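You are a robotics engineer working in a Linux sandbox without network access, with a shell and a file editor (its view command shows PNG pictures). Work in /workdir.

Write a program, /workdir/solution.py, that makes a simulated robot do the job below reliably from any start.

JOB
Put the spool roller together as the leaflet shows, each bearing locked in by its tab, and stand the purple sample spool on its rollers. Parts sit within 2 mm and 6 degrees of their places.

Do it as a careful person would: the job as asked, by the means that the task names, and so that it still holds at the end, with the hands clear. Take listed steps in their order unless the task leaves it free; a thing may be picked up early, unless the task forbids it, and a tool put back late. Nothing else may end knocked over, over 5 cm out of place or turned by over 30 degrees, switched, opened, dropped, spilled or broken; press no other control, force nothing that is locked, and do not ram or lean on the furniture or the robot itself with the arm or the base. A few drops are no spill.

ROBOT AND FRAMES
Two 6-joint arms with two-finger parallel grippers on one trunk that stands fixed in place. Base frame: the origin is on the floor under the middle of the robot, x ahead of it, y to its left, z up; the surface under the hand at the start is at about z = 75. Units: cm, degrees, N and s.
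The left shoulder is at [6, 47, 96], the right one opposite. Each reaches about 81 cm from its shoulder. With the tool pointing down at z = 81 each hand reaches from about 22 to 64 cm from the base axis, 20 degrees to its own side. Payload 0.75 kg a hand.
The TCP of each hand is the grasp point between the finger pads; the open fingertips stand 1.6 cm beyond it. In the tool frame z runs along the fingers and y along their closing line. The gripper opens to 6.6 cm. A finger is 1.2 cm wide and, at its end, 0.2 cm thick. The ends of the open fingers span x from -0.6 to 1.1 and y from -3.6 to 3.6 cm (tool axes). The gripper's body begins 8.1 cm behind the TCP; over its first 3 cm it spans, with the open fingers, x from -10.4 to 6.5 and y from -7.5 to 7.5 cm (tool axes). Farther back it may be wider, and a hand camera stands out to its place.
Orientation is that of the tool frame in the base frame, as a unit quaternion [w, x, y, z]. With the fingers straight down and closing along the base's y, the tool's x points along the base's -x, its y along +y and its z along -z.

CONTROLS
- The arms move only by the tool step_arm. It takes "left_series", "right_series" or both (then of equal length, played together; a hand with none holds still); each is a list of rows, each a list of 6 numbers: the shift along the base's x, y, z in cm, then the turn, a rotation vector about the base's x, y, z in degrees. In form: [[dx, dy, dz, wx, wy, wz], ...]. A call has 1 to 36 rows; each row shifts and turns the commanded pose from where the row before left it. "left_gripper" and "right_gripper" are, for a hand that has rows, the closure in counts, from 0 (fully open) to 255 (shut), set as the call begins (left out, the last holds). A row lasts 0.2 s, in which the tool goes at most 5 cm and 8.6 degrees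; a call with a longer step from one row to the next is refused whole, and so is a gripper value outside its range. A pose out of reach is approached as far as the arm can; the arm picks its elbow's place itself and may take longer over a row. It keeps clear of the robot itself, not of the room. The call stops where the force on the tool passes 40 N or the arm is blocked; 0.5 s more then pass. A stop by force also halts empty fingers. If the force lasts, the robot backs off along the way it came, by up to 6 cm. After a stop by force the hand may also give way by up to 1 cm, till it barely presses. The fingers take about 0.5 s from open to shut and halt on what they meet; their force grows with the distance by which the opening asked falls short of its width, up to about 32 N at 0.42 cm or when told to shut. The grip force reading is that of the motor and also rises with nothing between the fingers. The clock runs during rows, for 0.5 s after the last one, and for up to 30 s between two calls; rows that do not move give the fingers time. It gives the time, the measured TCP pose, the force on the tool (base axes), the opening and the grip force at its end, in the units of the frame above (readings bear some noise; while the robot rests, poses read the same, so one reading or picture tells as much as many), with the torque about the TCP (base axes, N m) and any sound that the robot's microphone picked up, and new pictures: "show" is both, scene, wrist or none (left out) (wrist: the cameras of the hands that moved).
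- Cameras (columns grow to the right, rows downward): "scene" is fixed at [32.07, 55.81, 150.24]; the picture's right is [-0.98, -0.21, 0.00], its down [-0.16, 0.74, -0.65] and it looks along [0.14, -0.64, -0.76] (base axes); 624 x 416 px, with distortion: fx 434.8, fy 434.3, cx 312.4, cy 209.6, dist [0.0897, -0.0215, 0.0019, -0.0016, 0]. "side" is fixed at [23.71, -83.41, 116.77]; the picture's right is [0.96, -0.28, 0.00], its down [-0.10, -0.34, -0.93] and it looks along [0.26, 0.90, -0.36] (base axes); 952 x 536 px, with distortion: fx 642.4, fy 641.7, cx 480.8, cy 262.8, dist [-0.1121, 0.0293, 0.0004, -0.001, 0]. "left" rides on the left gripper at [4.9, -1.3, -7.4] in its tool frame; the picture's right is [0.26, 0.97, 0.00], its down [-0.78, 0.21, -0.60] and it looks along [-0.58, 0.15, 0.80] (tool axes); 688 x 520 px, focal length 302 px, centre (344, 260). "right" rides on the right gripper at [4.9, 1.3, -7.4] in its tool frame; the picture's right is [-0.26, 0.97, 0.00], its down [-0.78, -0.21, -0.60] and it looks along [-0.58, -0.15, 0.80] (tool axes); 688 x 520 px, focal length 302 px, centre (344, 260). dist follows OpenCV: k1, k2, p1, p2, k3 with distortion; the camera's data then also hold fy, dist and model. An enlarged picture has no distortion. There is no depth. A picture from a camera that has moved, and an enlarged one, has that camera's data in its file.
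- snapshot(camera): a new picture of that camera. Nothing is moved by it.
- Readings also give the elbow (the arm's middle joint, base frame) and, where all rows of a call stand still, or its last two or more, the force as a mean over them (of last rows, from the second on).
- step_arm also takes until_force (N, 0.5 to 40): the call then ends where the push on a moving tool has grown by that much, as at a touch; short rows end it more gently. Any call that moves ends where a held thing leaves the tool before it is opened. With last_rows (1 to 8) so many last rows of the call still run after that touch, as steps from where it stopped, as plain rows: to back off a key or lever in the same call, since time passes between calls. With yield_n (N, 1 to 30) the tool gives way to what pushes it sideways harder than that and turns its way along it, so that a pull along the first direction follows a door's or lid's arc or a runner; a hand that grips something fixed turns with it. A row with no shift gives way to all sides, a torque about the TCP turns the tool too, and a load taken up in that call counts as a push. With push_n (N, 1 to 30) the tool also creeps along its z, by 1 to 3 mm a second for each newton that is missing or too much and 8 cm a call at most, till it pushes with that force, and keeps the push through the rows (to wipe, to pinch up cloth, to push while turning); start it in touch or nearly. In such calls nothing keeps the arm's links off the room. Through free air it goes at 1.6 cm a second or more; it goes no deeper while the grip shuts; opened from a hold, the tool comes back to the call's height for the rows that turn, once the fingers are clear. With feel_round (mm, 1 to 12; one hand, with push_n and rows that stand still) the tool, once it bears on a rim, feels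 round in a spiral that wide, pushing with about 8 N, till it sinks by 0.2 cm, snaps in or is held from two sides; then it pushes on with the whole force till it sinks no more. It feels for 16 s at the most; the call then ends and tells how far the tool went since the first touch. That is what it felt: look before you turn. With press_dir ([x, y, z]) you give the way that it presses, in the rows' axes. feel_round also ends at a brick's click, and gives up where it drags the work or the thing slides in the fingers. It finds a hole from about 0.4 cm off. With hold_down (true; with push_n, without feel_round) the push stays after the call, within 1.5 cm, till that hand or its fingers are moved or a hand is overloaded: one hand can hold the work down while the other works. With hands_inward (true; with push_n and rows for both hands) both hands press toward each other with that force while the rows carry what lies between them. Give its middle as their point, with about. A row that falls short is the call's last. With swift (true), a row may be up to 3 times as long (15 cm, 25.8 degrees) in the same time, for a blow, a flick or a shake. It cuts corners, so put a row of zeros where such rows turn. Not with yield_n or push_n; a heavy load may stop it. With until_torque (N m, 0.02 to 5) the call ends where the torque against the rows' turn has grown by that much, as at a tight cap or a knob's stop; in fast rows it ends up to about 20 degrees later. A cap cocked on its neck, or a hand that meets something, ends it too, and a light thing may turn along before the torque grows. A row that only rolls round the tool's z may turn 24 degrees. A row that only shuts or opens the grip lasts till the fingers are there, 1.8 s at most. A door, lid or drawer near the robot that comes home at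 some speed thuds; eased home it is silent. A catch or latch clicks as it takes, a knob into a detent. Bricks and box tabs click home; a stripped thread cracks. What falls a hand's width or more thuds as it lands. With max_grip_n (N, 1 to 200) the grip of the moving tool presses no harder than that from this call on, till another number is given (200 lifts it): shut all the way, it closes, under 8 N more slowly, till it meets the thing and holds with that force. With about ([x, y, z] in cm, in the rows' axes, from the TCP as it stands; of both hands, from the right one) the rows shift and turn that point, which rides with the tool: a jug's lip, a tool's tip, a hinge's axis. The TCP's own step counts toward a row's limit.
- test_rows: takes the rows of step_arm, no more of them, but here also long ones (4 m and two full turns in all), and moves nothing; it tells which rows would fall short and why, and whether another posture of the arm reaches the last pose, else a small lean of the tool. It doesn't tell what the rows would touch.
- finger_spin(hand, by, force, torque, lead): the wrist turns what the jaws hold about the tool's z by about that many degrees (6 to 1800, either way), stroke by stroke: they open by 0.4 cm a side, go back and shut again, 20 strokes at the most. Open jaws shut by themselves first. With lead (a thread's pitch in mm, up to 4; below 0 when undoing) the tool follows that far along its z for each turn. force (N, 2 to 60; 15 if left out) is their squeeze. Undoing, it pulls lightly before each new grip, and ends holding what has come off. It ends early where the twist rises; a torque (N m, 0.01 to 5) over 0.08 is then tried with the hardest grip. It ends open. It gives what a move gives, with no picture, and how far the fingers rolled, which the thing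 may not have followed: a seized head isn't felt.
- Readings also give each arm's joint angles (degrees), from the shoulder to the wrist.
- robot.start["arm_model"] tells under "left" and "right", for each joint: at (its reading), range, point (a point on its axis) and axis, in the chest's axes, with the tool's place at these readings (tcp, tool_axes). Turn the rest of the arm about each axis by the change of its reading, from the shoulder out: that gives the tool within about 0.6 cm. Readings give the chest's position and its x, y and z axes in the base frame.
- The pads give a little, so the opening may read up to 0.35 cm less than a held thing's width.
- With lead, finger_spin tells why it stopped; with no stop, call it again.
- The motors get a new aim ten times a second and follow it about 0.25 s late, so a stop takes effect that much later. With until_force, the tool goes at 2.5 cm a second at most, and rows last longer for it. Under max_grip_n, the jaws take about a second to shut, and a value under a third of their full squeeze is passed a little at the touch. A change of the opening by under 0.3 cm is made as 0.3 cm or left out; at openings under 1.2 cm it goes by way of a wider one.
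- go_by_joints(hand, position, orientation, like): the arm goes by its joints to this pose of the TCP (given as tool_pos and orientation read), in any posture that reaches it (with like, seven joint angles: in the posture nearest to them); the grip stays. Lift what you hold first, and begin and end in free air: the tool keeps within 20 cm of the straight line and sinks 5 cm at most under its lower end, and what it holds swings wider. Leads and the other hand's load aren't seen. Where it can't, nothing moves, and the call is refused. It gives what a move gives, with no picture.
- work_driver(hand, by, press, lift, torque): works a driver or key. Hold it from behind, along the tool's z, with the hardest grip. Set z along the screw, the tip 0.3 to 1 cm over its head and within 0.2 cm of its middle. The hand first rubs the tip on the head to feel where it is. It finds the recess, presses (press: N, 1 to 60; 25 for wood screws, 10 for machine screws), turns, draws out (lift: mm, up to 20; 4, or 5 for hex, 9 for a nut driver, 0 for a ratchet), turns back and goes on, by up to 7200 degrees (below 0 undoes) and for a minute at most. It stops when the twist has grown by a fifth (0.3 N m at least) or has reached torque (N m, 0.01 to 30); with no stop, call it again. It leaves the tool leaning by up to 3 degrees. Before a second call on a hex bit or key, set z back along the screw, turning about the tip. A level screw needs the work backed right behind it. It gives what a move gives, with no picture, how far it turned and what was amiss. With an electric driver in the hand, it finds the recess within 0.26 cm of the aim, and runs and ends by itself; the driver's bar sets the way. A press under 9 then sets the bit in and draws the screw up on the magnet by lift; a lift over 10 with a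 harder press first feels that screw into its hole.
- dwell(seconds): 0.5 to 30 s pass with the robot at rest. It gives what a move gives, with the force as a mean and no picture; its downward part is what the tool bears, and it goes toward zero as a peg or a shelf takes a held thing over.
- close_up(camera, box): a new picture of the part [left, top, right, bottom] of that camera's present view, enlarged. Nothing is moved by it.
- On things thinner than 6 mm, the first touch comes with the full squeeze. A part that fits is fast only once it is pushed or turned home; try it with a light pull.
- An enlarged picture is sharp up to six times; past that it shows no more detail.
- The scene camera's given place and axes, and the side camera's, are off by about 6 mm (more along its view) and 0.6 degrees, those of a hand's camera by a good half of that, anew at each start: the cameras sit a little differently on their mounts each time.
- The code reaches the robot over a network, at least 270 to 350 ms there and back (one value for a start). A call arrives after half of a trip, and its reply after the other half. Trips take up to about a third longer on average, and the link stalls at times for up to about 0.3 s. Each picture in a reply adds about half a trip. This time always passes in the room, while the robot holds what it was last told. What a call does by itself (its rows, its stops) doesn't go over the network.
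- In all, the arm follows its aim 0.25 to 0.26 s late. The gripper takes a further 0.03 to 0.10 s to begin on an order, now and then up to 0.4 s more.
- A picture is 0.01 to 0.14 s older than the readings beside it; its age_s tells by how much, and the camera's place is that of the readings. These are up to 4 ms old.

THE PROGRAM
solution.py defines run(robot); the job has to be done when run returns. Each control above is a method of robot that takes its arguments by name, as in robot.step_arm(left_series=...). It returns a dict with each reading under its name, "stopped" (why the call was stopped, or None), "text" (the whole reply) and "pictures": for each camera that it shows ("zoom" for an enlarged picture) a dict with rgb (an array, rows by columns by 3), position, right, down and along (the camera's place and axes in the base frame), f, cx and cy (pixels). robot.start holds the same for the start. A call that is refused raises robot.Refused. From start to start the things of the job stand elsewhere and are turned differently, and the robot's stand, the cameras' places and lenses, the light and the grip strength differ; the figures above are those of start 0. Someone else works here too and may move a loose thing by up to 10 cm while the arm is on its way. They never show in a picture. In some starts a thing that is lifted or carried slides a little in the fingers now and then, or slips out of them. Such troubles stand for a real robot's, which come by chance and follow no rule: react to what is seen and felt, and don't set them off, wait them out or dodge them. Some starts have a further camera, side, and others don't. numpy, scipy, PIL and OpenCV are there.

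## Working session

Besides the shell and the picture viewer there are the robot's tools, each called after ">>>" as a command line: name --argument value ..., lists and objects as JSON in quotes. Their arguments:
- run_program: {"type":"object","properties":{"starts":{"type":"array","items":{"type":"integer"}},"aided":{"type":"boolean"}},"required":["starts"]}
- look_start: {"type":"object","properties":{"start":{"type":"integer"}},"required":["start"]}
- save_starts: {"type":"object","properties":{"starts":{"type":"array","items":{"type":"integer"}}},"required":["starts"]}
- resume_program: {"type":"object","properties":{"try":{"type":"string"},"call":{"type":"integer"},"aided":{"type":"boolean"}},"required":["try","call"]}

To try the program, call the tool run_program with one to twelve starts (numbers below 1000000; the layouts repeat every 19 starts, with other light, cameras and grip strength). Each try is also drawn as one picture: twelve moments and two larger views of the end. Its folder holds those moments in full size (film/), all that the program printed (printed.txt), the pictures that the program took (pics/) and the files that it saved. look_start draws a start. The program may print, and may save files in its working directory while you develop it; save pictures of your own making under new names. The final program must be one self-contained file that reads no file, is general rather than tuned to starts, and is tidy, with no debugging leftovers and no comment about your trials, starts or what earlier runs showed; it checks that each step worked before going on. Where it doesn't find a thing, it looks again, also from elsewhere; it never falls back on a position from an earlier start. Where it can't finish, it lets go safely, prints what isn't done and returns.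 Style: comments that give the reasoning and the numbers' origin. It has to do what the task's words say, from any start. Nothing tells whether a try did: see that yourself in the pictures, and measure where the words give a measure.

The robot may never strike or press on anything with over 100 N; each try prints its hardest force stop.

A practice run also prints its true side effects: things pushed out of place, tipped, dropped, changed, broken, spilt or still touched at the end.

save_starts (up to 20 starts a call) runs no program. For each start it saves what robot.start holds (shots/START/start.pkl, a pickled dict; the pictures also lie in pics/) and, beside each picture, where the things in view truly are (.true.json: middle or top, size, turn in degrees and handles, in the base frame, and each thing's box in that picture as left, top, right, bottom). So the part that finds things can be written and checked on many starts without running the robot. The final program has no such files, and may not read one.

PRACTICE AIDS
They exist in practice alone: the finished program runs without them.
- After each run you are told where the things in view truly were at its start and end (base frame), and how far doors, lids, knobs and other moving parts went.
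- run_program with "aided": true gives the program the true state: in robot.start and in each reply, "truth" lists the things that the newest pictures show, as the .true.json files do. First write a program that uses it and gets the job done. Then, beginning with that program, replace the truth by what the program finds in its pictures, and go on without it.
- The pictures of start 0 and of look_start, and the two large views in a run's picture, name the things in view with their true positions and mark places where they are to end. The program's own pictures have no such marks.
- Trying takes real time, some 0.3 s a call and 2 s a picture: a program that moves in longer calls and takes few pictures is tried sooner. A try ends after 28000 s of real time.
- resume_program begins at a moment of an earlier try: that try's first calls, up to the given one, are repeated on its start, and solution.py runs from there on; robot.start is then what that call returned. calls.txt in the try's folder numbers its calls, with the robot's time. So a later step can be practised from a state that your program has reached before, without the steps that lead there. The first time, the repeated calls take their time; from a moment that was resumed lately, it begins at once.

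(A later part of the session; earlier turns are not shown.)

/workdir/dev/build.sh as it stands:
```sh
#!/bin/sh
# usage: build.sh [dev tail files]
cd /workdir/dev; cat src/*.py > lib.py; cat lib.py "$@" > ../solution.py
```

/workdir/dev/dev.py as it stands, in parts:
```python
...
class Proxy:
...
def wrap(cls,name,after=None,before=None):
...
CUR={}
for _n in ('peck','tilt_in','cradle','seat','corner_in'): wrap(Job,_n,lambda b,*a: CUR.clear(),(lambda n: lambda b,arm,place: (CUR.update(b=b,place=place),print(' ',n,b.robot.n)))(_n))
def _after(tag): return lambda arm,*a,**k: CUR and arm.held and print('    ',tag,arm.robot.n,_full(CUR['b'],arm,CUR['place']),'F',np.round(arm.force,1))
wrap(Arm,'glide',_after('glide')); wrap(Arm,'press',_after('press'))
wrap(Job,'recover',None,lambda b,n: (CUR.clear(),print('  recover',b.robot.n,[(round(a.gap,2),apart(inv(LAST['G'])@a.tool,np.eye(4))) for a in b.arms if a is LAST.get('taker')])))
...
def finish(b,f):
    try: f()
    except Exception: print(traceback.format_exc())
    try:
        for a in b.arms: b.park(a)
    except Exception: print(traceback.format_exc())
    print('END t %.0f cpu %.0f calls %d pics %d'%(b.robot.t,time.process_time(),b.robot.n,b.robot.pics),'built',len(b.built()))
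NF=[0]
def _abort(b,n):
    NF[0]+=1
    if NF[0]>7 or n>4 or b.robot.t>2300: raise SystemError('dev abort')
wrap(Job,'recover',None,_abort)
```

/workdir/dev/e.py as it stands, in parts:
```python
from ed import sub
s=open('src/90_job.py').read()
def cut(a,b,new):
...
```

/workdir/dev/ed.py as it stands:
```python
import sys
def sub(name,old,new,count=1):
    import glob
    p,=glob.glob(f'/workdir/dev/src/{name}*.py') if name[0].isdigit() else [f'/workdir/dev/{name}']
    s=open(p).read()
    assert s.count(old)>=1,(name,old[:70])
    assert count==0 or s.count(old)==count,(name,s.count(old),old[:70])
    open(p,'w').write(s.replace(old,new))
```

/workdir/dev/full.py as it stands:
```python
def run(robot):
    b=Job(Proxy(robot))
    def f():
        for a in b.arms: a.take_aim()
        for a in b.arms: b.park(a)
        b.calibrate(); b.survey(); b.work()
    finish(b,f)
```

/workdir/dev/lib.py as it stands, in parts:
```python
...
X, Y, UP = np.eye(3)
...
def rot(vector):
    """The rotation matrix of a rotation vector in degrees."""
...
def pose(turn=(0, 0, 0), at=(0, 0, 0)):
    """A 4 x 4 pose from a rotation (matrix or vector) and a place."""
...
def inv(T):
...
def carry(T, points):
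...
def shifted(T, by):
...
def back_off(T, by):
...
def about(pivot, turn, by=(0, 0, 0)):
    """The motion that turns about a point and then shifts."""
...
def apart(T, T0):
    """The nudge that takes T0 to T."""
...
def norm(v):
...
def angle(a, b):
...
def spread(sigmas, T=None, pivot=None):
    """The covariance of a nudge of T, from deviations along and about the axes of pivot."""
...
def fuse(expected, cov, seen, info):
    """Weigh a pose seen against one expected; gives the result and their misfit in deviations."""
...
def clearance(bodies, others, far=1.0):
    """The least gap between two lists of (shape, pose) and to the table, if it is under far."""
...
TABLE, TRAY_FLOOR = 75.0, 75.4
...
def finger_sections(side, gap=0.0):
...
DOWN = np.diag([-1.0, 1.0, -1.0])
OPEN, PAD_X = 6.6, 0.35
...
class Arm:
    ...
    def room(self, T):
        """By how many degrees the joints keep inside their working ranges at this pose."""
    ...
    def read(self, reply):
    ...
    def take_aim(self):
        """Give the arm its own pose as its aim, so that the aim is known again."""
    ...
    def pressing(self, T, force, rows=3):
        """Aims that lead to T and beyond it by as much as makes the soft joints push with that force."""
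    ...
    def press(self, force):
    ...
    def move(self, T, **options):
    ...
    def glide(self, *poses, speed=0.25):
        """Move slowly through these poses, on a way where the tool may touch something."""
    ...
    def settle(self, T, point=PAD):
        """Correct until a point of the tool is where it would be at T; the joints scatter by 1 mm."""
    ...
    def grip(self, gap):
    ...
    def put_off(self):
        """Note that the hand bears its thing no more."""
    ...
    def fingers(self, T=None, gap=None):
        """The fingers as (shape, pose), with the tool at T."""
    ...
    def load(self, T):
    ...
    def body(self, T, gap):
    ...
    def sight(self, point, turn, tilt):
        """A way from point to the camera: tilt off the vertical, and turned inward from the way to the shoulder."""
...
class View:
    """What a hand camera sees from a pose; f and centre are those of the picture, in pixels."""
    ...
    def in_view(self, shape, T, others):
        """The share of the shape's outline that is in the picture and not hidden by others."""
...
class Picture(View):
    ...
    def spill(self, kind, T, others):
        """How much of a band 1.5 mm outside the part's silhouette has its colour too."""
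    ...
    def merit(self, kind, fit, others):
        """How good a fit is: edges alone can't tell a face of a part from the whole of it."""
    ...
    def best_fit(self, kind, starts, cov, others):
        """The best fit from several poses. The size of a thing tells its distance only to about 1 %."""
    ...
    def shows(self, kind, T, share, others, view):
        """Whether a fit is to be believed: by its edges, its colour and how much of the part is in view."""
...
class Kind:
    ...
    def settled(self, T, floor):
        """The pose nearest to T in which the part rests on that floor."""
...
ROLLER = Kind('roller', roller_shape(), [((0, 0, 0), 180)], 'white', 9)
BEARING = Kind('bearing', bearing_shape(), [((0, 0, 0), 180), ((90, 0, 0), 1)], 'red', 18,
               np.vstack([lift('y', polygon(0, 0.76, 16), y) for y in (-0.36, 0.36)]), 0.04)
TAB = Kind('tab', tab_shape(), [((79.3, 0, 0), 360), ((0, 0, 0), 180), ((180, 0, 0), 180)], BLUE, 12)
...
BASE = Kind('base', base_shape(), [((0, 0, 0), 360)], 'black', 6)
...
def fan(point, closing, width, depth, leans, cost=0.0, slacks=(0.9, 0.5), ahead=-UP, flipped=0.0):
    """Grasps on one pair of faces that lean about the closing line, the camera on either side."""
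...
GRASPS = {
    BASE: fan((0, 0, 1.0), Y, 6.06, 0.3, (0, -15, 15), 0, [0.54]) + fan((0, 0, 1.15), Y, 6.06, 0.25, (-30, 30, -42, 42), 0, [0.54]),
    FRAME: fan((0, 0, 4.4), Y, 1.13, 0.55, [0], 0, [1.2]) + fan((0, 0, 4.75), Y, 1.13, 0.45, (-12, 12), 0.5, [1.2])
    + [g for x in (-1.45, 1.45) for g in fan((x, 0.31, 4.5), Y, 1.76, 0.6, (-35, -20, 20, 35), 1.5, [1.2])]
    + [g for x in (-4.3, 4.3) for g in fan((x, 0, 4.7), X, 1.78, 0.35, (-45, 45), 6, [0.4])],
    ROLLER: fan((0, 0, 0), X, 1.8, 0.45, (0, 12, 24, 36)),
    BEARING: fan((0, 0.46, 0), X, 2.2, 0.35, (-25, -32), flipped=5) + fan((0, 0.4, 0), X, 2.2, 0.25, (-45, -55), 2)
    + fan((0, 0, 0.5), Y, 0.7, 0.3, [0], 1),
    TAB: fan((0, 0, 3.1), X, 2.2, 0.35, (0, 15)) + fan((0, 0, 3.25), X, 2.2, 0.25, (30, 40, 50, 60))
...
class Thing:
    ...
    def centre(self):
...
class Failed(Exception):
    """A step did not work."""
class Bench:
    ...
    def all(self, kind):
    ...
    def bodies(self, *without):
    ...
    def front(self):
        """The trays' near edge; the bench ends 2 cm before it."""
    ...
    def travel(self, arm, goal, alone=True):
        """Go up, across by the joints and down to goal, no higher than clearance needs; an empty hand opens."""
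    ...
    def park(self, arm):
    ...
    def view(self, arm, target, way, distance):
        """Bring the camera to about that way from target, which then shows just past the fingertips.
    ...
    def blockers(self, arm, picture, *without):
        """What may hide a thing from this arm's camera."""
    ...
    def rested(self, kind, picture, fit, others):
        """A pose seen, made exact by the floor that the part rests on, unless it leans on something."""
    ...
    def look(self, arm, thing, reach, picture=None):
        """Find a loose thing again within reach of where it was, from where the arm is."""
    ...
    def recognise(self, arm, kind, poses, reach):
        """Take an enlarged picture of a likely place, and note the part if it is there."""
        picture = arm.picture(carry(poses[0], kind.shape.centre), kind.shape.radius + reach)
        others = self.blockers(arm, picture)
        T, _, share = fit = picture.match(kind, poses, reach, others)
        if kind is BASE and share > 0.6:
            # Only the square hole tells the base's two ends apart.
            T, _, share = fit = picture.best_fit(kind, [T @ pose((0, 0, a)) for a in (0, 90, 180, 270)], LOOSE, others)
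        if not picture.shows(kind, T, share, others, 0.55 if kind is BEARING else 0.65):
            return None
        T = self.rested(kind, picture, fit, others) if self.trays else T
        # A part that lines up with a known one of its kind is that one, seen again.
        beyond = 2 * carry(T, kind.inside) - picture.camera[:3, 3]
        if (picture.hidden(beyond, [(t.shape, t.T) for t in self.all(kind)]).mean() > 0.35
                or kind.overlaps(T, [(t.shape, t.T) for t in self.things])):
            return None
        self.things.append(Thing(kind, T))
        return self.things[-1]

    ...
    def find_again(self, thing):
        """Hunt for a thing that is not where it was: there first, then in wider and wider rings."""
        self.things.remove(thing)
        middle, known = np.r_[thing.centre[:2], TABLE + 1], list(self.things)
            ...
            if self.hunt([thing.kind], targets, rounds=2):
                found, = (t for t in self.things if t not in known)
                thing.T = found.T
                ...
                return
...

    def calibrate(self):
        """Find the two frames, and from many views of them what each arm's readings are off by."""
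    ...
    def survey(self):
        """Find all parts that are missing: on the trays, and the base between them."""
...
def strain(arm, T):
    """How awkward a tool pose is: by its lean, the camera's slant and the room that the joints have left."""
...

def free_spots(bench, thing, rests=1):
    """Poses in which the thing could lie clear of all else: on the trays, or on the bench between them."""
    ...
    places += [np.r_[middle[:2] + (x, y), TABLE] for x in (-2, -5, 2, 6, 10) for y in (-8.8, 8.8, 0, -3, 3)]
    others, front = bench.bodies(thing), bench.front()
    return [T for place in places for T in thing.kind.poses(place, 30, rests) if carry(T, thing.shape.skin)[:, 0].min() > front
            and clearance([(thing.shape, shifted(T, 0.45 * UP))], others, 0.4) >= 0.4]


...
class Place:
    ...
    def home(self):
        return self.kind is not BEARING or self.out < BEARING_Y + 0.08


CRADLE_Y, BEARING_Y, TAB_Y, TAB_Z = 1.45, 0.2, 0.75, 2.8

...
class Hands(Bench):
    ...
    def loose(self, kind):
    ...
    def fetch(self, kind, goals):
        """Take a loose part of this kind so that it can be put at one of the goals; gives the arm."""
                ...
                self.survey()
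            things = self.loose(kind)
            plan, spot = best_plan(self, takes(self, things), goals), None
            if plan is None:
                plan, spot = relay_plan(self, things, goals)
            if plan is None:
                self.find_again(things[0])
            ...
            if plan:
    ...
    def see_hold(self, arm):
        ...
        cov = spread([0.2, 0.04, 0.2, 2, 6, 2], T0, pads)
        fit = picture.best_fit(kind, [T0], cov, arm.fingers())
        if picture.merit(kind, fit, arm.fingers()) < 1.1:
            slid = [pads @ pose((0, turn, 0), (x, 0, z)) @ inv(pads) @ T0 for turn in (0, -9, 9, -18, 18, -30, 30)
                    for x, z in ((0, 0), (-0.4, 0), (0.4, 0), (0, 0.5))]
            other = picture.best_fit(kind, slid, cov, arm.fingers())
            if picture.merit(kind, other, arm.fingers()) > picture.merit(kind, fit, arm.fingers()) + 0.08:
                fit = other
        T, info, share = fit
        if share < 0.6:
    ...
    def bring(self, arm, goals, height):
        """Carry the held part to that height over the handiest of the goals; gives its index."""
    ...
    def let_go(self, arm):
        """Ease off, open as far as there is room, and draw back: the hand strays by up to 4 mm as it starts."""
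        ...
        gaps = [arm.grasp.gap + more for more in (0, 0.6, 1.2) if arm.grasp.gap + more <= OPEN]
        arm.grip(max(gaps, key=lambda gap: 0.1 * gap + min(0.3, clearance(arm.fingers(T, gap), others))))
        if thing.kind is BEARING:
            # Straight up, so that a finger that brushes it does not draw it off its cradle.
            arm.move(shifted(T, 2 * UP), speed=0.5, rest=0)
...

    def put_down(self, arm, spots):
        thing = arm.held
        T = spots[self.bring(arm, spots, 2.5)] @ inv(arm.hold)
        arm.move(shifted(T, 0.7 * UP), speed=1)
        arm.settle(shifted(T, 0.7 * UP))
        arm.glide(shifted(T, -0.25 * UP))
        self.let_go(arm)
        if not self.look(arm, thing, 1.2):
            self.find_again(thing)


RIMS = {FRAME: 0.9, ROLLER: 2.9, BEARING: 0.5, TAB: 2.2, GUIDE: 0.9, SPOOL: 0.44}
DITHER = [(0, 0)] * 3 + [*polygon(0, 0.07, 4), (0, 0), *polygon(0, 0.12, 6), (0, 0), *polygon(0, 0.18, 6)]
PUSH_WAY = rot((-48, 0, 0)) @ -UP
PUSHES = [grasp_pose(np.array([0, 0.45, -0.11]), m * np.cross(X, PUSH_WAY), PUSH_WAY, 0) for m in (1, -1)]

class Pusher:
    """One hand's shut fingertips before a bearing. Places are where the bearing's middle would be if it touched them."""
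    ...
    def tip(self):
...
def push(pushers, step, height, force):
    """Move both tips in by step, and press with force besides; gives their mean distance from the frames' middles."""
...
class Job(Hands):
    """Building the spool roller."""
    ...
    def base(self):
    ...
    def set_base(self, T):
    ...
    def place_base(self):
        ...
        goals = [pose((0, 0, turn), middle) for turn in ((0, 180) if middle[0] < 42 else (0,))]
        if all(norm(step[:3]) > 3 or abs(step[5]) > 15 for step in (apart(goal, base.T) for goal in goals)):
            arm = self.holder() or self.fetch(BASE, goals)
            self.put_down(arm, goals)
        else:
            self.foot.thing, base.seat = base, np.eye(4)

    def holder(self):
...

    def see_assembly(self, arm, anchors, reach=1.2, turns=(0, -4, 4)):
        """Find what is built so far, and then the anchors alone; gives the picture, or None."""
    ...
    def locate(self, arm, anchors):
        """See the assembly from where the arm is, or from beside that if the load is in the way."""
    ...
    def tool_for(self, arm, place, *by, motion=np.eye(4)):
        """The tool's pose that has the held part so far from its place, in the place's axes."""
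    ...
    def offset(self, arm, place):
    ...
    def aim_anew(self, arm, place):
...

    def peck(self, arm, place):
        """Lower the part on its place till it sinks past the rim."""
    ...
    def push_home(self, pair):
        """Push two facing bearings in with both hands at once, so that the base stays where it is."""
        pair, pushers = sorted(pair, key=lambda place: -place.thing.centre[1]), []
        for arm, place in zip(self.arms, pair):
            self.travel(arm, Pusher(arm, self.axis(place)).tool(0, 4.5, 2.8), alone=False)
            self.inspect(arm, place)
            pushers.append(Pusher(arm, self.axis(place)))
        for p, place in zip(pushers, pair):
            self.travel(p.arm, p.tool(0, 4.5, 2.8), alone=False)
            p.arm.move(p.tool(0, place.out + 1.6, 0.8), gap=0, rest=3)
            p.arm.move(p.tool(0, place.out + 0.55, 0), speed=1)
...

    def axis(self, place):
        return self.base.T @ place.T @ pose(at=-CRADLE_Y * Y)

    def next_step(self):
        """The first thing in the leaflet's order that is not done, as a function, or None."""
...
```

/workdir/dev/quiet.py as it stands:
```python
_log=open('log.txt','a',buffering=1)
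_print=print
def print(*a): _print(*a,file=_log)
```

View /tmp/o.png

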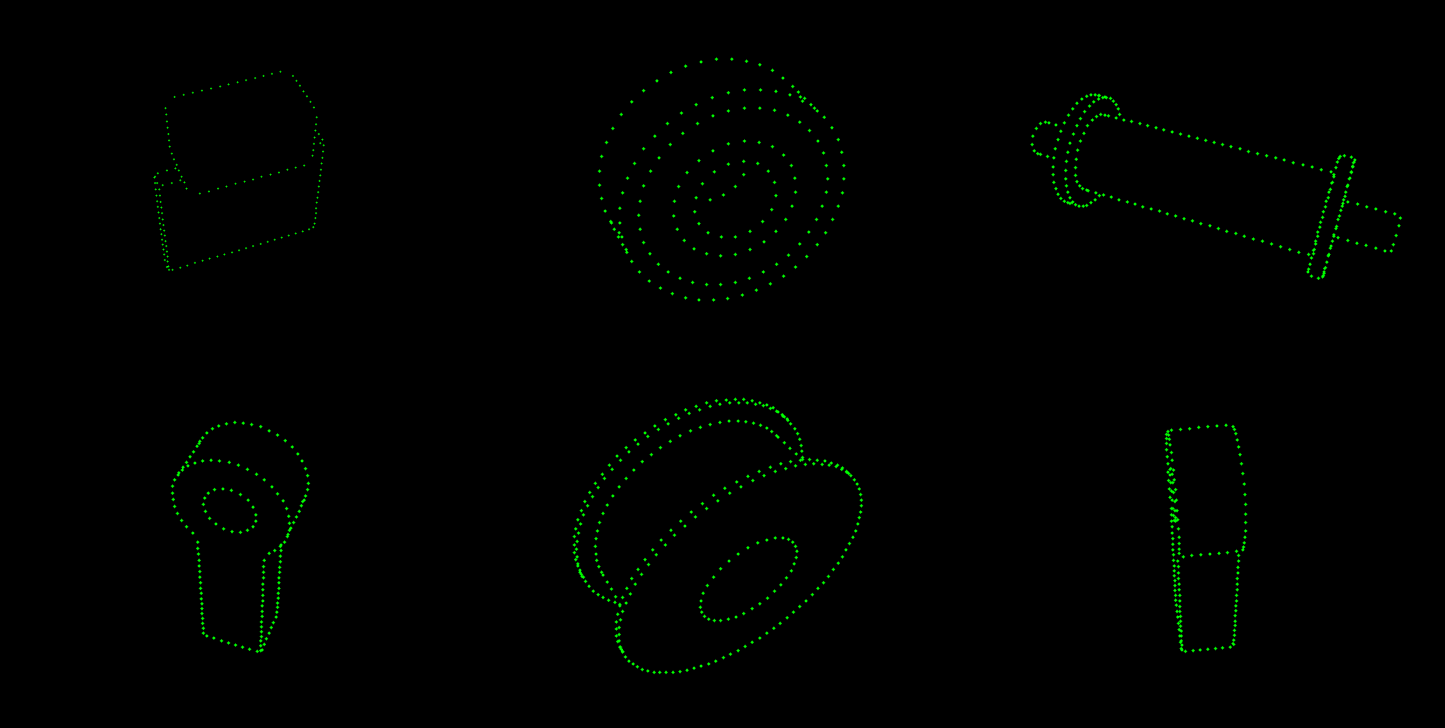

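```bash
cd /workdir/dev; cat > e16.py <<'EOF'
from ed import sub
# --- recognise / find_again
sub('70',"""        T = self.rested(kind, picture, fit, others) if self.trays else T
""","""        if kind is BEARING and picture.spill(kind, T, others) > 0.28:
            return None
        T = self.rested(kind, picture, fit, others) if self.trays else T
""")
sub('70',"found, = (t for t in self.things if t not in known)","found = min((t for t in self.things if t not in known), key=lambda t: norm(t.centre - middle))")
# --- see_hold
sub('85',"""        fit = picture.best_fit(kind, [T0], cov, arm.fingers())
        if picture.merit(kind, fit, arm.fingers()) < 1.1:
            slid = [pads @ pose((0, turn, 0), (x, 0, z)) @ inv(pads) @ T0 for turn in (0, -9, 9, -18, 18, -30, 30)
                    for x, z in ((0, 0), (-0.4, 0), (0.4, 0), (0, 0.5))]
            other = picture.best_fit(kind, slid, cov, arm.fingers())
            if picture.merit(kind, other, arm.fingers()) > picture.merit(kind, fit, arm.fingers()) + 0.08:
                fit = other
""","""        others = arm.fingers() + self.bodies()
        fit = picture.best_fit(kind, [T0], cov, others)
        if not picture.shows(kind, fit[0], fit[2] + 0.04, others, 0):
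            slid = [pads @ pose((0, turn, 0), (x, 0, z)) @ inv(pads) @ T0 for turn in (0, -9, 9, -18, 18, -30, 30)
                    for x, z in ((0, 0), (-0.4, 0), (0.4, 0), (0, 0.5))]
            other = picture.best_fit(kind, slid, cov, others)
            if picture.merit(kind, other, others) > picture.merit(kind, fit, others) + 0.1:
                fit = other
""")
# --- fetch
sub('85',"""            things = self.loose(kind)
""","""            things = self.loose(kind)
            # One that lies where a part is to go would be in the way of the others.
            things = [thing for thing in things if any(norm(thing.centre - carry(T, kind.shape.centre))
                                                       < 2 * kind.shape.radius for T in goals)] or things
""")
sub('85',"""    def put_down(self, arm, spots):
        thing = arm.held
        T = spots[self.bring(arm, spots, 2.5)] @ inv(arm.hold)
        arm.move(shifted(T, 0.7 * UP), speed=1)
        arm.settle(shifted(T, 0.7 * UP))
        arm.glide(shifted(T, -0.25 * UP))
        self.let_go(arm)
        if not self.look(arm, thing, 1.2):
            self.find_again(thing)
""","""    def lower(self, arm, T):
        \"\"\"Set the held part down, with the tool at T.\"\"\"
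        thing = arm.held
        arm.move(shifted(T, 0.7 * UP), speed=1)
        arm.settle(shifted(T, 0.7 * UP))
        arm.glide(shifted(T, -0.25 * UP))
        self.let_go(arm)
        if not self.look(arm, thing, 1.2):
            self.find_again(thing)

    def put_down(self, arm, spots):
        self.lower(arm, spots[self.bring(arm, spots, 2.5)] @ inv(arm.hold))

    def put_aside(self, arm):
        \"\"\"Lay the held part at a free spot: in a way in which it rests, or else just as it hangs.\"\"\"
        spots = free_spots(self, arm.held)
        try:
            return self.put_down(arm, spots)
        except Failed:
            if not arm.held:
                raise
        others = self.bodies()
        for spot, R in itertools.product(spots, [arm.tool[:3, :3]] + [rot(yaw * UP) @ DOWN for yaw in range(0, 360, 45)]):
            low = min(carry(U, shape.skin)[:, 2].min() for shape, U in arm.fingers(pose(R)) + arm.load(pose(R)))
            middle, floor = carry(spot, arm.held.shape.centre), carry(spot, arm.held.shape.skin)[:, 2].min()
            T = pose(R, np.r_[(middle - carry(pose(R) @ arm.hold, arm.held.shape.centre))[:2], floor - low])
            if arm.room(T) > 0 and clearance(arm.body(shifted(T, 0.5 * UP), arm.grasp.gap), others, 0.4) >= 0.4:
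                self.travel(arm, shifted(T, 2.5 * UP))
                return self.lower(arm, T)
        raise Failed(f'there is no room to lay the {arm.held.kind.name} down')
""")
sub('80',"def free_spots(bench, thing, rests=1):","def free_spots(bench, thing):")
sub('80',"""    others, front = bench.bodies(thing), bench.front()
""","""    others, front = bench.bodies(thing), bench.front()
    # A tab would topple off its blade or its head.
    rests = 1 if thing.kind is TAB else None
""")
sub('50',"""    + fan((0, 0, 0.5), Y, 0.7, 0.3, [0], 1),""","""    + fan((0, 0, 0.5), Y, 0.7, 0.3, [0], 1) + fan((0, 0.15, 0), X, 2.2, 0.3, (-90, -75), 3),""")
# --- job
sub('90',"return self.kind is not BEARING or self.out < BEARING_Y + 0.08","return self.kind is not BEARING or self.out < BEARING_Y + 0.08") if False else None
sub('80',"self.out < BEARING_Y + 0.08","self.out < BEARING_Y + 0.06")
s=open('src/90_job.py').read()
a=s.index("    def peck(self"); b=s.index("    def axis(self")
s=s[:a]+'''    def lean_on(self, arm, place, T, force):
        """Go to the tool pose T, and push on from there with a force in the place's axes."""
        play({arm: arm.pressing(T, (self.base.T @ place.T)[:3, :3] @ force, 5)})

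    def peck(self, arm, place):
        """Lower the part on its place till it sinks past the rim."""
        rim, trim, doubt = RIMS[place.kind], np.zeros(2), 0
        for dither in DITHER:
            if doubt >= 4:
                self.aim_anew(arm, place)
                doubt = 0
            x, y = dither - trim
            arm.move(self.tool_for(arm, place, x, y, rim + 0.8), speed=1, rest=1)
            arm.glide(self.tool_for(arm, place, x, y, rim + 0.1))
            miss = self.offset(arm, place)[:2] - dither
            trim += 0.6 * miss
            if norm(miss) > 0.15:
                continue
            arm.glide(self.tool_for(arm, place, x, y, rim - 0.55))
            if self.offset(arm, place)[2] > rim - 0.28:
                arm.press(-5 * UP)
            sunk = rim - self.offset(arm, place)[2]
            if sunk > 0.28:
                return self.seat(arm, place)
            # A part that has sunk with one end only may have turned in the fingers.
            doubt += 4 if sunk > 0.15 else 1
        raise Failed(f'the {place.kind.name} does not go in')

    def tilt_in(self, arm, place):
        """One flange goes in first and is laid against its frame; that leaves room for the other."""
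        side = arm.side * np.sign(self.base.T[1, 1])

        def tool(up, tilt, y):
            return self.tool_for(arm, place, 0, y * side, up, motion=about((0, -3 * side, 0), (tilt * side, 0, 0)))

        arm.move(tool(3.3, 9, 0.15))
        arm.settle(tool(3.3, 9, 0.15), carry(arm.hold, (0, -3 * side, -1.3)))
        for step in ((2.3, 9, 0.15), (2.3, 9, -0.15), (2.1, 0, -0.15), (1.0, 0, -0.05)):
            arm.glide(tool(*step))
        if self.offset(arm, place)[2] > 1.4:
            raise Failed('the roller does not go in')
        self.seat(arm, place)

    def cradle(self, arm, place):
        """The bearing comes down outside the rails, and goes in between them once the cradle has centred it."""
        tips = np.vstack([finger_sections(side)[0] for side in (-1, 1)])
        inmost = CRADLE_Y + carry(inv(arm.hold), tips)[:, 1].min()
        y = np.clip(RAILS_Y + 0.2 - inmost, 0.03, 0.15)
        arm.move(self.tool_for(arm, place, 0, y + 0.5, 2.2), rest=1)
        arm.move(self.tool_for(arm, place, 0, y + 0.4, 0.6), speed=0.8)
        arm.settle(self.tool_for(arm, place, 0, y + 0.4, 0.6))
        arm.glide(self.tool_for(arm, place, 0, y + 0.2, 0.05))
        self.lean_on(arm, place, self.tool_for(arm, place, 0, y, 0), -0.7 * UP)
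        for _ in range(3):
            x, out, z = self.offset(arm, place) - y * Y
            if abs(out) < 0.08 and z < 0.15:
                break
            self.lean_on(arm, place, self.tool_for(arm, place, -0.5 * x, y - 0.7 * out, 0), -1.2 * UP)
        x, out, z = self.offset(arm, place)
        if abs(x) > 0.35 or CRADLE_Y + out > 1.75 or z > 0.3:
            raise Failed('the bearing does not lie in its cradle')

    def corner_in(self, arm, place):
        """One corner of the blade dips in first and finds the frame's face and its post; then the other follows."""
        def tool(side, x, y, dip, tilt):
            return self.tool_for(arm, place, x * side, y, RIMS[TAB] - dip, motion=about((1.5 * side, 0, 0), (0, tilt * side, 0)))

        side = min((1, -1), key=lambda side: strain(arm, tool(side, 0, 0, 0, 18)))
        corner = carry(arm.hold, (1.5 * side, 0, 0))

        def reached():
            return carry(inv(self.base.T @ place.T) @ arm.tool, corner) - (1.5 * side, 0, RIMS[TAB])

        arm.move(tool(side, -0.7, 0.3, -0.6, 18), speed=1.5)
        arm.settle(tool(side, -0.7, 0.3, -0.6, 18), corner)
        arm.glide(tool(side, -0.7, 0.25, 0.55, 18), speed=0.35)
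        self.lean_on(arm, place, tool(side, -0.7, -0.03, 0.55, 18), -0.9 * Y)
        _, face, height = reached()
        if abs(face) > 0.3 or height > -0.3:
            raise Failed('the tab does not find the face of the frame')
        for x, dip, tilt, force in ((-0.15, 0.55, 18, (1, -0.7, 0)), (-0.08, 0.48, 10, (1, -0.6, 0)),
                                    (0, 0.42, 0, (0.9, -0.4, 0)), (0, 0.9, 0, (0.3, -0.1, -1))):
            self.lean_on(arm, place, tool(side, x, face, dip, tilt), np.multiply(force, (side, 1, 1)))
        if reached()[2] > -0.6:
            raise Failed('the tab does not go in')
        self.seat(arm, place)
        if abs(reached()[1] - face) > 0.4:
            raise Failed('the tab is not between its rails')

    def seat(self, arm, place):
        """Go down to the seat in steps too short to build up much force, and rock the part if it binds."""
        x, y, top = self.offset(arm, place)
        for z in np.linspace(top, -0.2, 1 + math.ceil(abs(top + 0.2) / 0.8))[1:]:
            arm.glide(self.tool_for(arm, place, x, y, z), speed=0.35)
            if self.offset(arm, place)[2] > z + 0.45:
                break
        for x, y in ((0, 0), (1, 0), (-1, 0), (0, 1), (0, -1), (0, 0)):
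            if self.offset(arm, place)[2] < 0.15:
                return
            arm.press(self.base.T[:3, :3] @ (1.5 * x, 1.5 * y, -6))
        if self.offset(arm, place)[2] > 0.25:
            raise Failed(f'the {place.kind.name} does not go down')

    def build_in(self, group):
        """Put one more part of this group at its place."""
        free, kind = [place for place in group if not place.thing], group[0].kind
        goals = [self.base.T @ place.T for place in free]
        arm = self.holder() or self.fetch(kind, goals)
        place, thing = free[self.bring(arm, goals, RIMS[kind] + 2)], arm.held
        self.locate(arm, place.anchors)
        {ROLLER: self.tilt_in, BEARING: self.cradle, TAB: self.corner_in}.get(kind, self.peck)(arm, place)
        place.thing, thing.seat = thing, place.T
        self.let_go(arm)
        self.inspect(arm, place)

    def sits(self, arm, place):
        """Whether a picture shows the part at its place, or None if it shows too little of it.

        A bearing may be anywhere along its cradle.
        """
        thing, kind, T0 = place.thing, place.kind, self.base.T @ place.T
        picture = arm.picture(thing.centre, thing.shape.radius + 1.1)
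        others = self.blockers(arm, picture, thing)
        slides, play = (np.arange(BEARING_Y, 1.9, 0.27) - CRADLE_Y, 2.0) if kind is BEARING else ([0], 0.08)
        fit = picture.best_fit(kind, [T0 @ pose(at=y * Y) for y in slides], spread([0.05, 0.1, 0.05, 2, 2, 2], T0), others)
        T, misfit = fuse(T0, spread([0.08, play, 0.08, 2, 2, 2], T0), *fit[:2])
        if misfit > 4 or not picture.shows(kind, fit[0], fit[2], others, 0.3):
            return None if picture.in_view(kind.shape, fit[0], others) < 0.36 else False
        if kind is BEARING:
            thing.seat = place.T @ pose(at=Y * carry(inv(T0), T[:3, 3]))
            self.set_base(self.base.T)
        return True

    def inspect(self, arm, place):
        """Check that a part sits at its place, from other sides too if need be; else note where it is."""
        thing, doubts = place.thing, 0
        for turn in (None, -40, 10, -80):
            if turn is None:
                hiding = arm.fingers() + self.bodies(thing)
                if View(arm.tool @ arm.mount).in_view(thing.shape, thing.T, hiding) < 0.25:
                    continue
            else:
                # A housing faces the arm on its side of the base.
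                arm = self.left if thing.centre[1] > self.base.centre[1] else self.right
                if not self.view(arm, thing.centre, arm.sight(thing.centre, turn, 38), 14 + 2 * thing.shape.radius):
                    continue
            self.locate(arm, place.anchors)
            verdict = self.sits(arm, place)
            if verdict:
                return
            doubts += verdict is False
        if doubts:
            place.thing, thing.seat = None, None
            if not self.look(arm, thing, 1.5):
                self.find_again(thing)
            raise Failed(f'the {thing.kind.name} does not sit right')

    def stand_by(self, pair):
        """Bring each hand before the bearing on its side; the nearer one first, as it is in the other's way."""
        pushers = [Pusher(arm, self.axis(place)) for arm, place in zip(self.arms, pair)]
        for p in sorted(pushers, key=lambda p: norm((p.arm.tool[:3, 3] - self.base.centre)[:2])):
            self.travel(p.arm, p.tool(*STAND_BY), alone=False)
        return pushers

    def push_home(self, pair):
        """Push two facing bearings in with both hands at once, so that the base stays where it is."""
        pair = sorted(pair, key=lambda place: -place.thing.centre[1])
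        self.stand_by(pair)
        axes = []
        for arm, place in zip(self.arms, pair):
            self.inspect(arm, place)
            axes.append(self.axis(place))
        pushers = self.stand_by(pair)
        for p, place, p.axis in zip(pushers, pair, axes):
            p.arm.move(p.tool(0, place.out + 1.6, 0.8), gap=0, rest=3)
            p.arm.move(p.tool(0, place.out + 0.55, 0), speed=1)
            p.arm.settle(p.tool(0, place.out + 0.55, 0))
        # A bearing is short for its width and cants like a drawer; it comes free when the push lets up.
        for height, force in ((0, 1), (0.12, 2), (-0.06, 3.5), (0.06, 5)):
            least, idle = math.inf, 0
            while idle < 2:
                out = push(pushers, 0.3 if 1.2 < least < math.inf else 0.14, height, force if idle else 0.3)
                least, idle = min(least, out), idle + 1 if out > least - 0.04 else 0
            push(pushers, -0.3, height, 0)
            if least < BEARING_Y - 0.03:
                break
        for p in pushers:
            p.arm.glide(p.tool(0, max(1.5, p.tip[1] + 0.5), 0.3), speed=0.5)
            p.arm.move(p.tool(*STAND_BY))
            p.arm.grip(OPEN)
        # The push squeezes the frames too, which may shift the other pair.
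        for place in itertools.chain(*self.groups):
            if place.kind is BEARING and place.thing:
                self.inspect(self.left if place.thing.centre[1] > self.base.centre[1] else self.right, place)
        if not all(place.home for place in pair):
            raise Failed('a bearing does not go home')

'''+s[b:]
a=s.index("    def next_step(self")
s=s[:a]+'''    def get_ready(self):
        for arm in self.arms:
            arm.take_aim()
        for arm in self.arms:
            self.park(arm)
        self.calibrate()
        self.survey()

    def next_step(self):
        """The first thing in the leaflet's order that is not done, as a function, or None."""
        if not self.trays:
            return self.get_ready
        if not self.base:
            return self.place_base
        for group in self.groups:
            if not all(place.thing for place in group):
                return functools.partial(self.build_in, group)
            if not all(place.home for place in group):
                return functools.partial(self.push_home, group)
        return None

    def recover(self, failures):
        """Draw back from where a step failed, and see to a part that is lost or won't go in."""
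        for arm in self.arms:
            thing, T = arm.held, arm.tool
            if thing and thing.seat is not None:
                self.let_go(arm)
            elif thing and arm.gap < arm.grasp.width / 2:
                arm.put_off()
                thing.T = thing.kind.settled(thing.T, self.floor(thing.centre, thing.kind))
                arm.move(shifted(T, 3 * UP), speed=1)
                self.find_again(thing)
            elif T[2, 3] < TABLE + 9 or clearance(arm.body(T, arm.gap), self.bodies()) < 1:
                arm.move(shifted(T, 3 * UP) if thing else back_off(T, 4), speed=1)
        if self.holder() and failures % 3 == 0:
            self.put_aside(self.holder())

    def work(self):
        """Do step after step; one that fails is taken up again from what is seen then."""
        in_a_row = 0
        for _ in range(30):
            try:
                if in_a_row:
                    self.recover(in_a_row)
                while step := self.next_step():
                    step()
                    in_a_row = 0
                return
            except Exception as trouble:
                print('Trying again:', trouble)
                in_a_row += 1
                if in_a_row > 9:
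                    return

    def leave(self):
        """Lay down what a hand still holds, and take both hands out of the way."""
        for _ in range(3):
            try:
                if self.next_step():
                    self.recover(0)
                for arm in sorted(self.arms, key=lambda arm: abs(arm.tool[1, 3])):
                    self.park(arm)
                return
            except Exception as trouble:
                print('While drawing back:', trouble)

    def undone(self):
        places = [self.foot, *itertools.chain(*self.groups)]
        return collections.Counter(place.kind.name for place in places if not (place.thing and place.home))


def run(robot):
    job = Job(robot)
    job.work()
    job.leave()
    if job.undone():
        print('Not in place:', ', '.join(f'{count} x {name}' for name, count in job.undone().items()))
    else:
        print('The spool roller is put together, and the spool stands on its rollers.')
'''
s=s.replace("""PUSHES = [""","""STAND_BY = (0, 4.5, 2.8)
PUSHES = [""")
open('src/90_job.py','w').write(s)
sub('80',"CRADLE_Y, BEARING_Y, TAB_Y, TAB_Z = 1.45, 0.2, 0.75, 2.8","CRADLE_Y, BEARING_Y, RAILS_Y, TAB_Y, TAB_Z = 1.45, 0.2, 1.19, 0.75, 2.8")
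sub('50',"fan((0, 0.46, 0), X, 2.2, 0.35, (-25, -32), flipped=5)","fan((0, 0.5, 0), X, 2.2, 0.35, (-25, -32), flipped=5)")
EOF
python3 e16.py; ./build.sh; python3 lint.py; python3 - <<'EOF'
from lib import *
for g in GRASPS[BEARING][::2]:
    tips=np.vstack([finger_sections(s)[0] for s in (-1,1)])
    p=carry(g.pose,tips); print(np.round([lean for lean in [angle(g.pose[:3,2],-UP)]]),g.width,g.cost,'inmost %.2f low %.2f'%(CRADLE_Y+p[:,1].min(),3.4+p[:,2].min()))
EOF
```

```text
undefined set()
attrs set()
unused ['run'] []
[25.] 2.2 0.0 inmost 1.35 low 2.87
[25.] 2.2 5.0 inmost 1.35 low 2.87
[32.] 2.2 0.0 inmost 1.34 low 2.84
[32.] 2.2 5.0 inmost 1.34 low 2.84
[45.] 2.2 2.0 inmost 1.32 low 2.87
[45.] 2.2 2.0 inmost 1.32 low 2.87
[55.] 2.2 2.0 inmost 1.36 low 2.85
[55.] 2.2 2.0 inmost 1.36 low 2.85
[0.] 0.7 1.0 inmost 1.29 low 3.60
[0.] 0.7 1.0 inmost 1.29 low 3.60
[90.] 2.2 3.0 inmost 1.30 low 2.90
[90.] 2.2 3.0 inmost 1.30 low 2.90
[75.] 2.2 3.0 inmost 1.18 low 2.84
[75.] 2.2 3.0 inmost 1.18 low 2.84
```

```bash
cd /workdir/dev; cat > e17.py <<'EOF'
from ed import sub
sub('90',"""        place.thing, thing.seat = thing, place.T
        self.let_go(arm)
""","""        self.let_go(arm)
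        place.thing, thing.seat = thing, place.T
""")
sub('90',"""            if thing and thing.seat is not None:
                self.let_go(arm)
            elif thing and arm.gap""","""            if thing and arm.gap""")
sub('85',"""        thing = arm.held
        arm.put_off()
        arm.press(np.zeros(3))
        T, others = arm.tool, self.bodies(thing)
""","""        thing, arm.sag = arm.held, arm.empty_sag.copy()
        arm.press(np.zeros(3))
        T, others = arm.tool, self.bodies()
""")
sub('85',"""clearance(arm.fingers(T, gap), others))))
""","""clearance(arm.fingers(T, gap), others))))
        arm.put_off()
""")
sub('90',"""    def stand_by(self, pair):
        \"\"\"Bring each hand before the bearing on its side; the nearer one first, as it is in the other's way.\"\"\"
        pushers = [Pusher(arm, self.axis(place)) for arm, place in zip(self.arms, pair)]
""","""    def stand_by(self, pushers):
        \"\"\"Bring each hand before the bearing on its side; the nearer one first, as it is in the other's way.\"\"\"
""")
sub('90',"""alone=False)
        return pushers
""","""alone=False)
""")
sub('90',"""        pair = sorted(pair, key=lambda place: -place.thing.centre[1])
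        self.stand_by(pair)
        axes = []
        for arm, place in zip(self.arms, pair):
            self.inspect(arm, place)
            axes.append(self.axis(place))
        pushers = self.stand_by(pair)
        for p, place, p.axis in zip(pushers, pair, axes):
""","""        pair, pushers = sorted(pair, key=lambda place: -place.thing.centre[1]), []
        self.stand_by([Pusher(arm, self.axis(place)) for arm, place in zip(self.arms, pair)])
        for arm, place in zip(self.arms, pair):
            self.inspect(arm, place)
            pushers.append(Pusher(arm, self.axis(place)))
        self.stand_by(pushers)
        for p, place in zip(pushers, pair):
""")
sub('90',"""                hiding = arm.fingers() + self.bodies(thing)
                if View(arm.tool @ arm.mount).in_view(thing.shape, thing.T, hiding) < 0.25:
""","""                view, hiding = View(arm.tool @ arm.mount), arm.fingers() + self.bodies(thing)
                if norm(view.camera[:3, 3] - thing.centre) > 30 or view.in_view(thing.shape, thing.T, hiding) < 0.25:
""")
sub('90',"""                # A housing faces the arm on its side of the base.
                arm = self.left if thing.centre[1] > self.base.centre[1] else self.right
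""","""                arm = self.facing(thing)
""")
sub('90',"self.inspect(self.left if place.thing.centre[1] > self.base.centre[1] else self.right, place)","self.inspect(self.facing(place.thing), place)")
sub('90',"""    def see_assembly(""","""    def facing(self, thing):
        \"\"\"The arm on a built-in part's side of the base, which can look into the housings there.\"\"\"
        return self.left if thing.centre[1] > self.base.centre[1] else self.right

    def see_assembly(""")
sub('90',"""        if all(norm(step[:3]) > 3 or abs(step[5]) > 15 for step in (apart(goal, base.T) for goal in goals)):
            arm = self.holder() or self.fetch(BASE, goals)
            self.put_down(arm, goals)
        else:
            self.foot.thing, base.seat = base, np.eye(4)
""","""
        def handy():
            return any(norm(step[:3]) < 3 and abs(step[5]) < 15 for step in (apart(goal, base.T) for goal in goals))

        if self.holder() or not handy():
            self.put_down(self.holder() or self.fetch(BASE, goals), goals)
        if not handy():
            raise Failed('the base does not stand where both arms can work at it')
        self.foot.thing, base.seat = base, np.eye(4)
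""")
# dev
sub('dev.py',"wrap(Arm,'glide',_after('glide')); wrap(Arm,'press',_after('press'))","wrap(Arm,'glide',_after('glide')); wrap(Arm,'press',_after('press')); wrap(Job,'lean_on',lambda b,r,arm,*a: _after('lean ')(arm))")
sub('dev.py',"""for _n in ('peck','tilt_in','cradle','seat','corner_in'): wrap""","""wrap(Job,'seat',None,lambda b,*a: print('  seat',b.robot.n))
for _n in ('peck','tilt_in','cradle','corner_in'): wrap""")
sub('dev.py',"""    try: f()
    except Exception: print(traceback.format_exc())
    try:
        for a in b.arms: b.park(a)
    except Exception: print(traceback.format_exc())
""","""    try: f()
    except BaseException: print(traceback.format_exc())
    NF[0]=-99; b.leave(); print('undone',dict(b.undone()))
""")
sub('dev.py',"""    if NF[0]>7 or n>4 or b.robot.t>2300: raise SystemError('dev abort')""","""    if NF[0]>0 and (NF[0]>9 or n>6 or b.robot.t>2600): raise KeyboardInterrupt('dev abort')""")
open('dev.py','a').write('''_p2=print
def print(*a):
    _p2(*a)
    if a and a[0] in ('Trying again:','While drawing back:') and not isinstance(a[1],(Failed,Stopped)): _p2(traceback.format_exc())
''')
open('full.py','w').write('''def run(robot):
    b=Job(Proxy(robot))
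    finish(b,b.work)
''')
EOF
python3 e17.py; ./build.sh dbg.py quiet.py dev.py full.py; python3 lint.py; cat off.py | head -60; ls ../runs | tail -20
```

```text
undefined set()
attrs set()
unused ['run'] []
# offline planner check on the survey checkpoints
import sys,pickle,glob,time; sys.path.insert(0,'/workdir/dev')
from lib import *
np.set_printoptions(precision=1,suppress=True,linewidth=170)
KINDS={k.name:k for k in PARTS}
START=pickle.load(open('/workdir/shots/0/start.pkl','rb'))
class R: start=START
def load(path,cls=Bench):
    d=pickle.load(open(path,'rb')); b=cls(R())
    b.things=[Thing(KINDS[k],T) for k,T,c in d['things']]; b.trays=d['trays']
    b.walls.append((CLUTTER, pose(at=(max(tray[0, 3] for tray in b.trays), 0, 0))))
    for a,s in zip(b.arms,d['arms']): a.drawn_mount=s['drawn']; a.set_errors(s['errors']); a.q=s['q']
    return b
CPS={int(p.split('start')[1].split('/')[0])%19:p for p in sorted(glob.glob('/workdir/runs/01[67]*/cp_survey.pkl'))}
def rehearse(b,T):
    base=b.all(BASE)[0]; base.T=T; out=[]
    for st in leaflet(Place(BASE,np.eye(4),[])):
        for _ in st:
            free=[p for p in st if not p.thing]; kind=st[0].kind; loose=[t for t in b.all(kind) if t.seat is None]
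            goals=[T@p.T for p in free]; pl=best_plan(b,takes(b,loose),goals)
            if pl is None:
                t0=time.time(); pl,spot=relay_plan(b,loose,goals)
                if pl:
                    out.append('[relay %s %.1f w%.1f lean %d to %s %ds]'%(pl.arm.name[0],pl.cost,pl.grasp.width,angle((pl.thing.T@pl.grasp.pose)[:3,2],-UP),spot[:2,3],time.time()-t0)); pl.thing.T=spot; pl=best_plan(b,takes(b,[pl.thing]),goals)
            if pl is None:
                th,p=loose[0],free[0]; out.append(kind.name[:2]+':NONE')
            else:
                th=pl.thing; c,i,turn=best_stance(pl.arm,kind,goals,pl.grasp,b.bodies(th)); p=free[i]
                out.append('%s%s%.0f(%d/%d)'%(kind.name[:2],pl.arm.name[0].upper(),pl.cost,angle((th.T@pl.grasp.pose)[:3,2],-UP),angle((goals[i]@turn@pl.grasp.pose)[:3,2],-UP)))
            p.thing=th; th.seat=p.T; th.T=T@p.T
    return ' '.join(out)
if __name__=='__main__':
  for l in map(int,sys.argv[1:]) if sys.argv[1:] else sorted(CPS):
    b=load(CPS[l]); t=time.time(); base=b.all(BASE)[0]
    mid=(b.trays[0][:3,3]+b.trays[1][:3,3])/2; x=min(t[0,3] for t in b.trays)-3.4
    goals=[pose((0,0,h),(max(x,34),mid[1]-np.clip(mid[1],-1.5,1.5),TABLE)) for h in (0,)]
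    pl=best_plan(b,takes(b,[base]),goals) or relay_plan(b,[base],goals); print(l,'base',base.T[:2,3],round(heading(base.T)),'->',goals[0][:2,3],(pl.arm.name,round(pl.cost,1),round(angle(pl.grasp.pose[:3,2],-UP))) if isinstance(pl,Plan) else ('relay',pl[0] and (pl[0].cost,pl[1][:2,3],heading(pl[1]))))
    print('   ',rehearse(b,goals[0]),'%.0fs'%(time.time()-t),flush=True)
017_start53
017_start54
018_start0
019_start10
019_start8
019_start9
020_start0
020_start1
020_start10
020_start11
020_start8
020_start9
021_start57
021_start58
021_start62
021_start65
021_start67
021_start68
021_start74
021_start75
```

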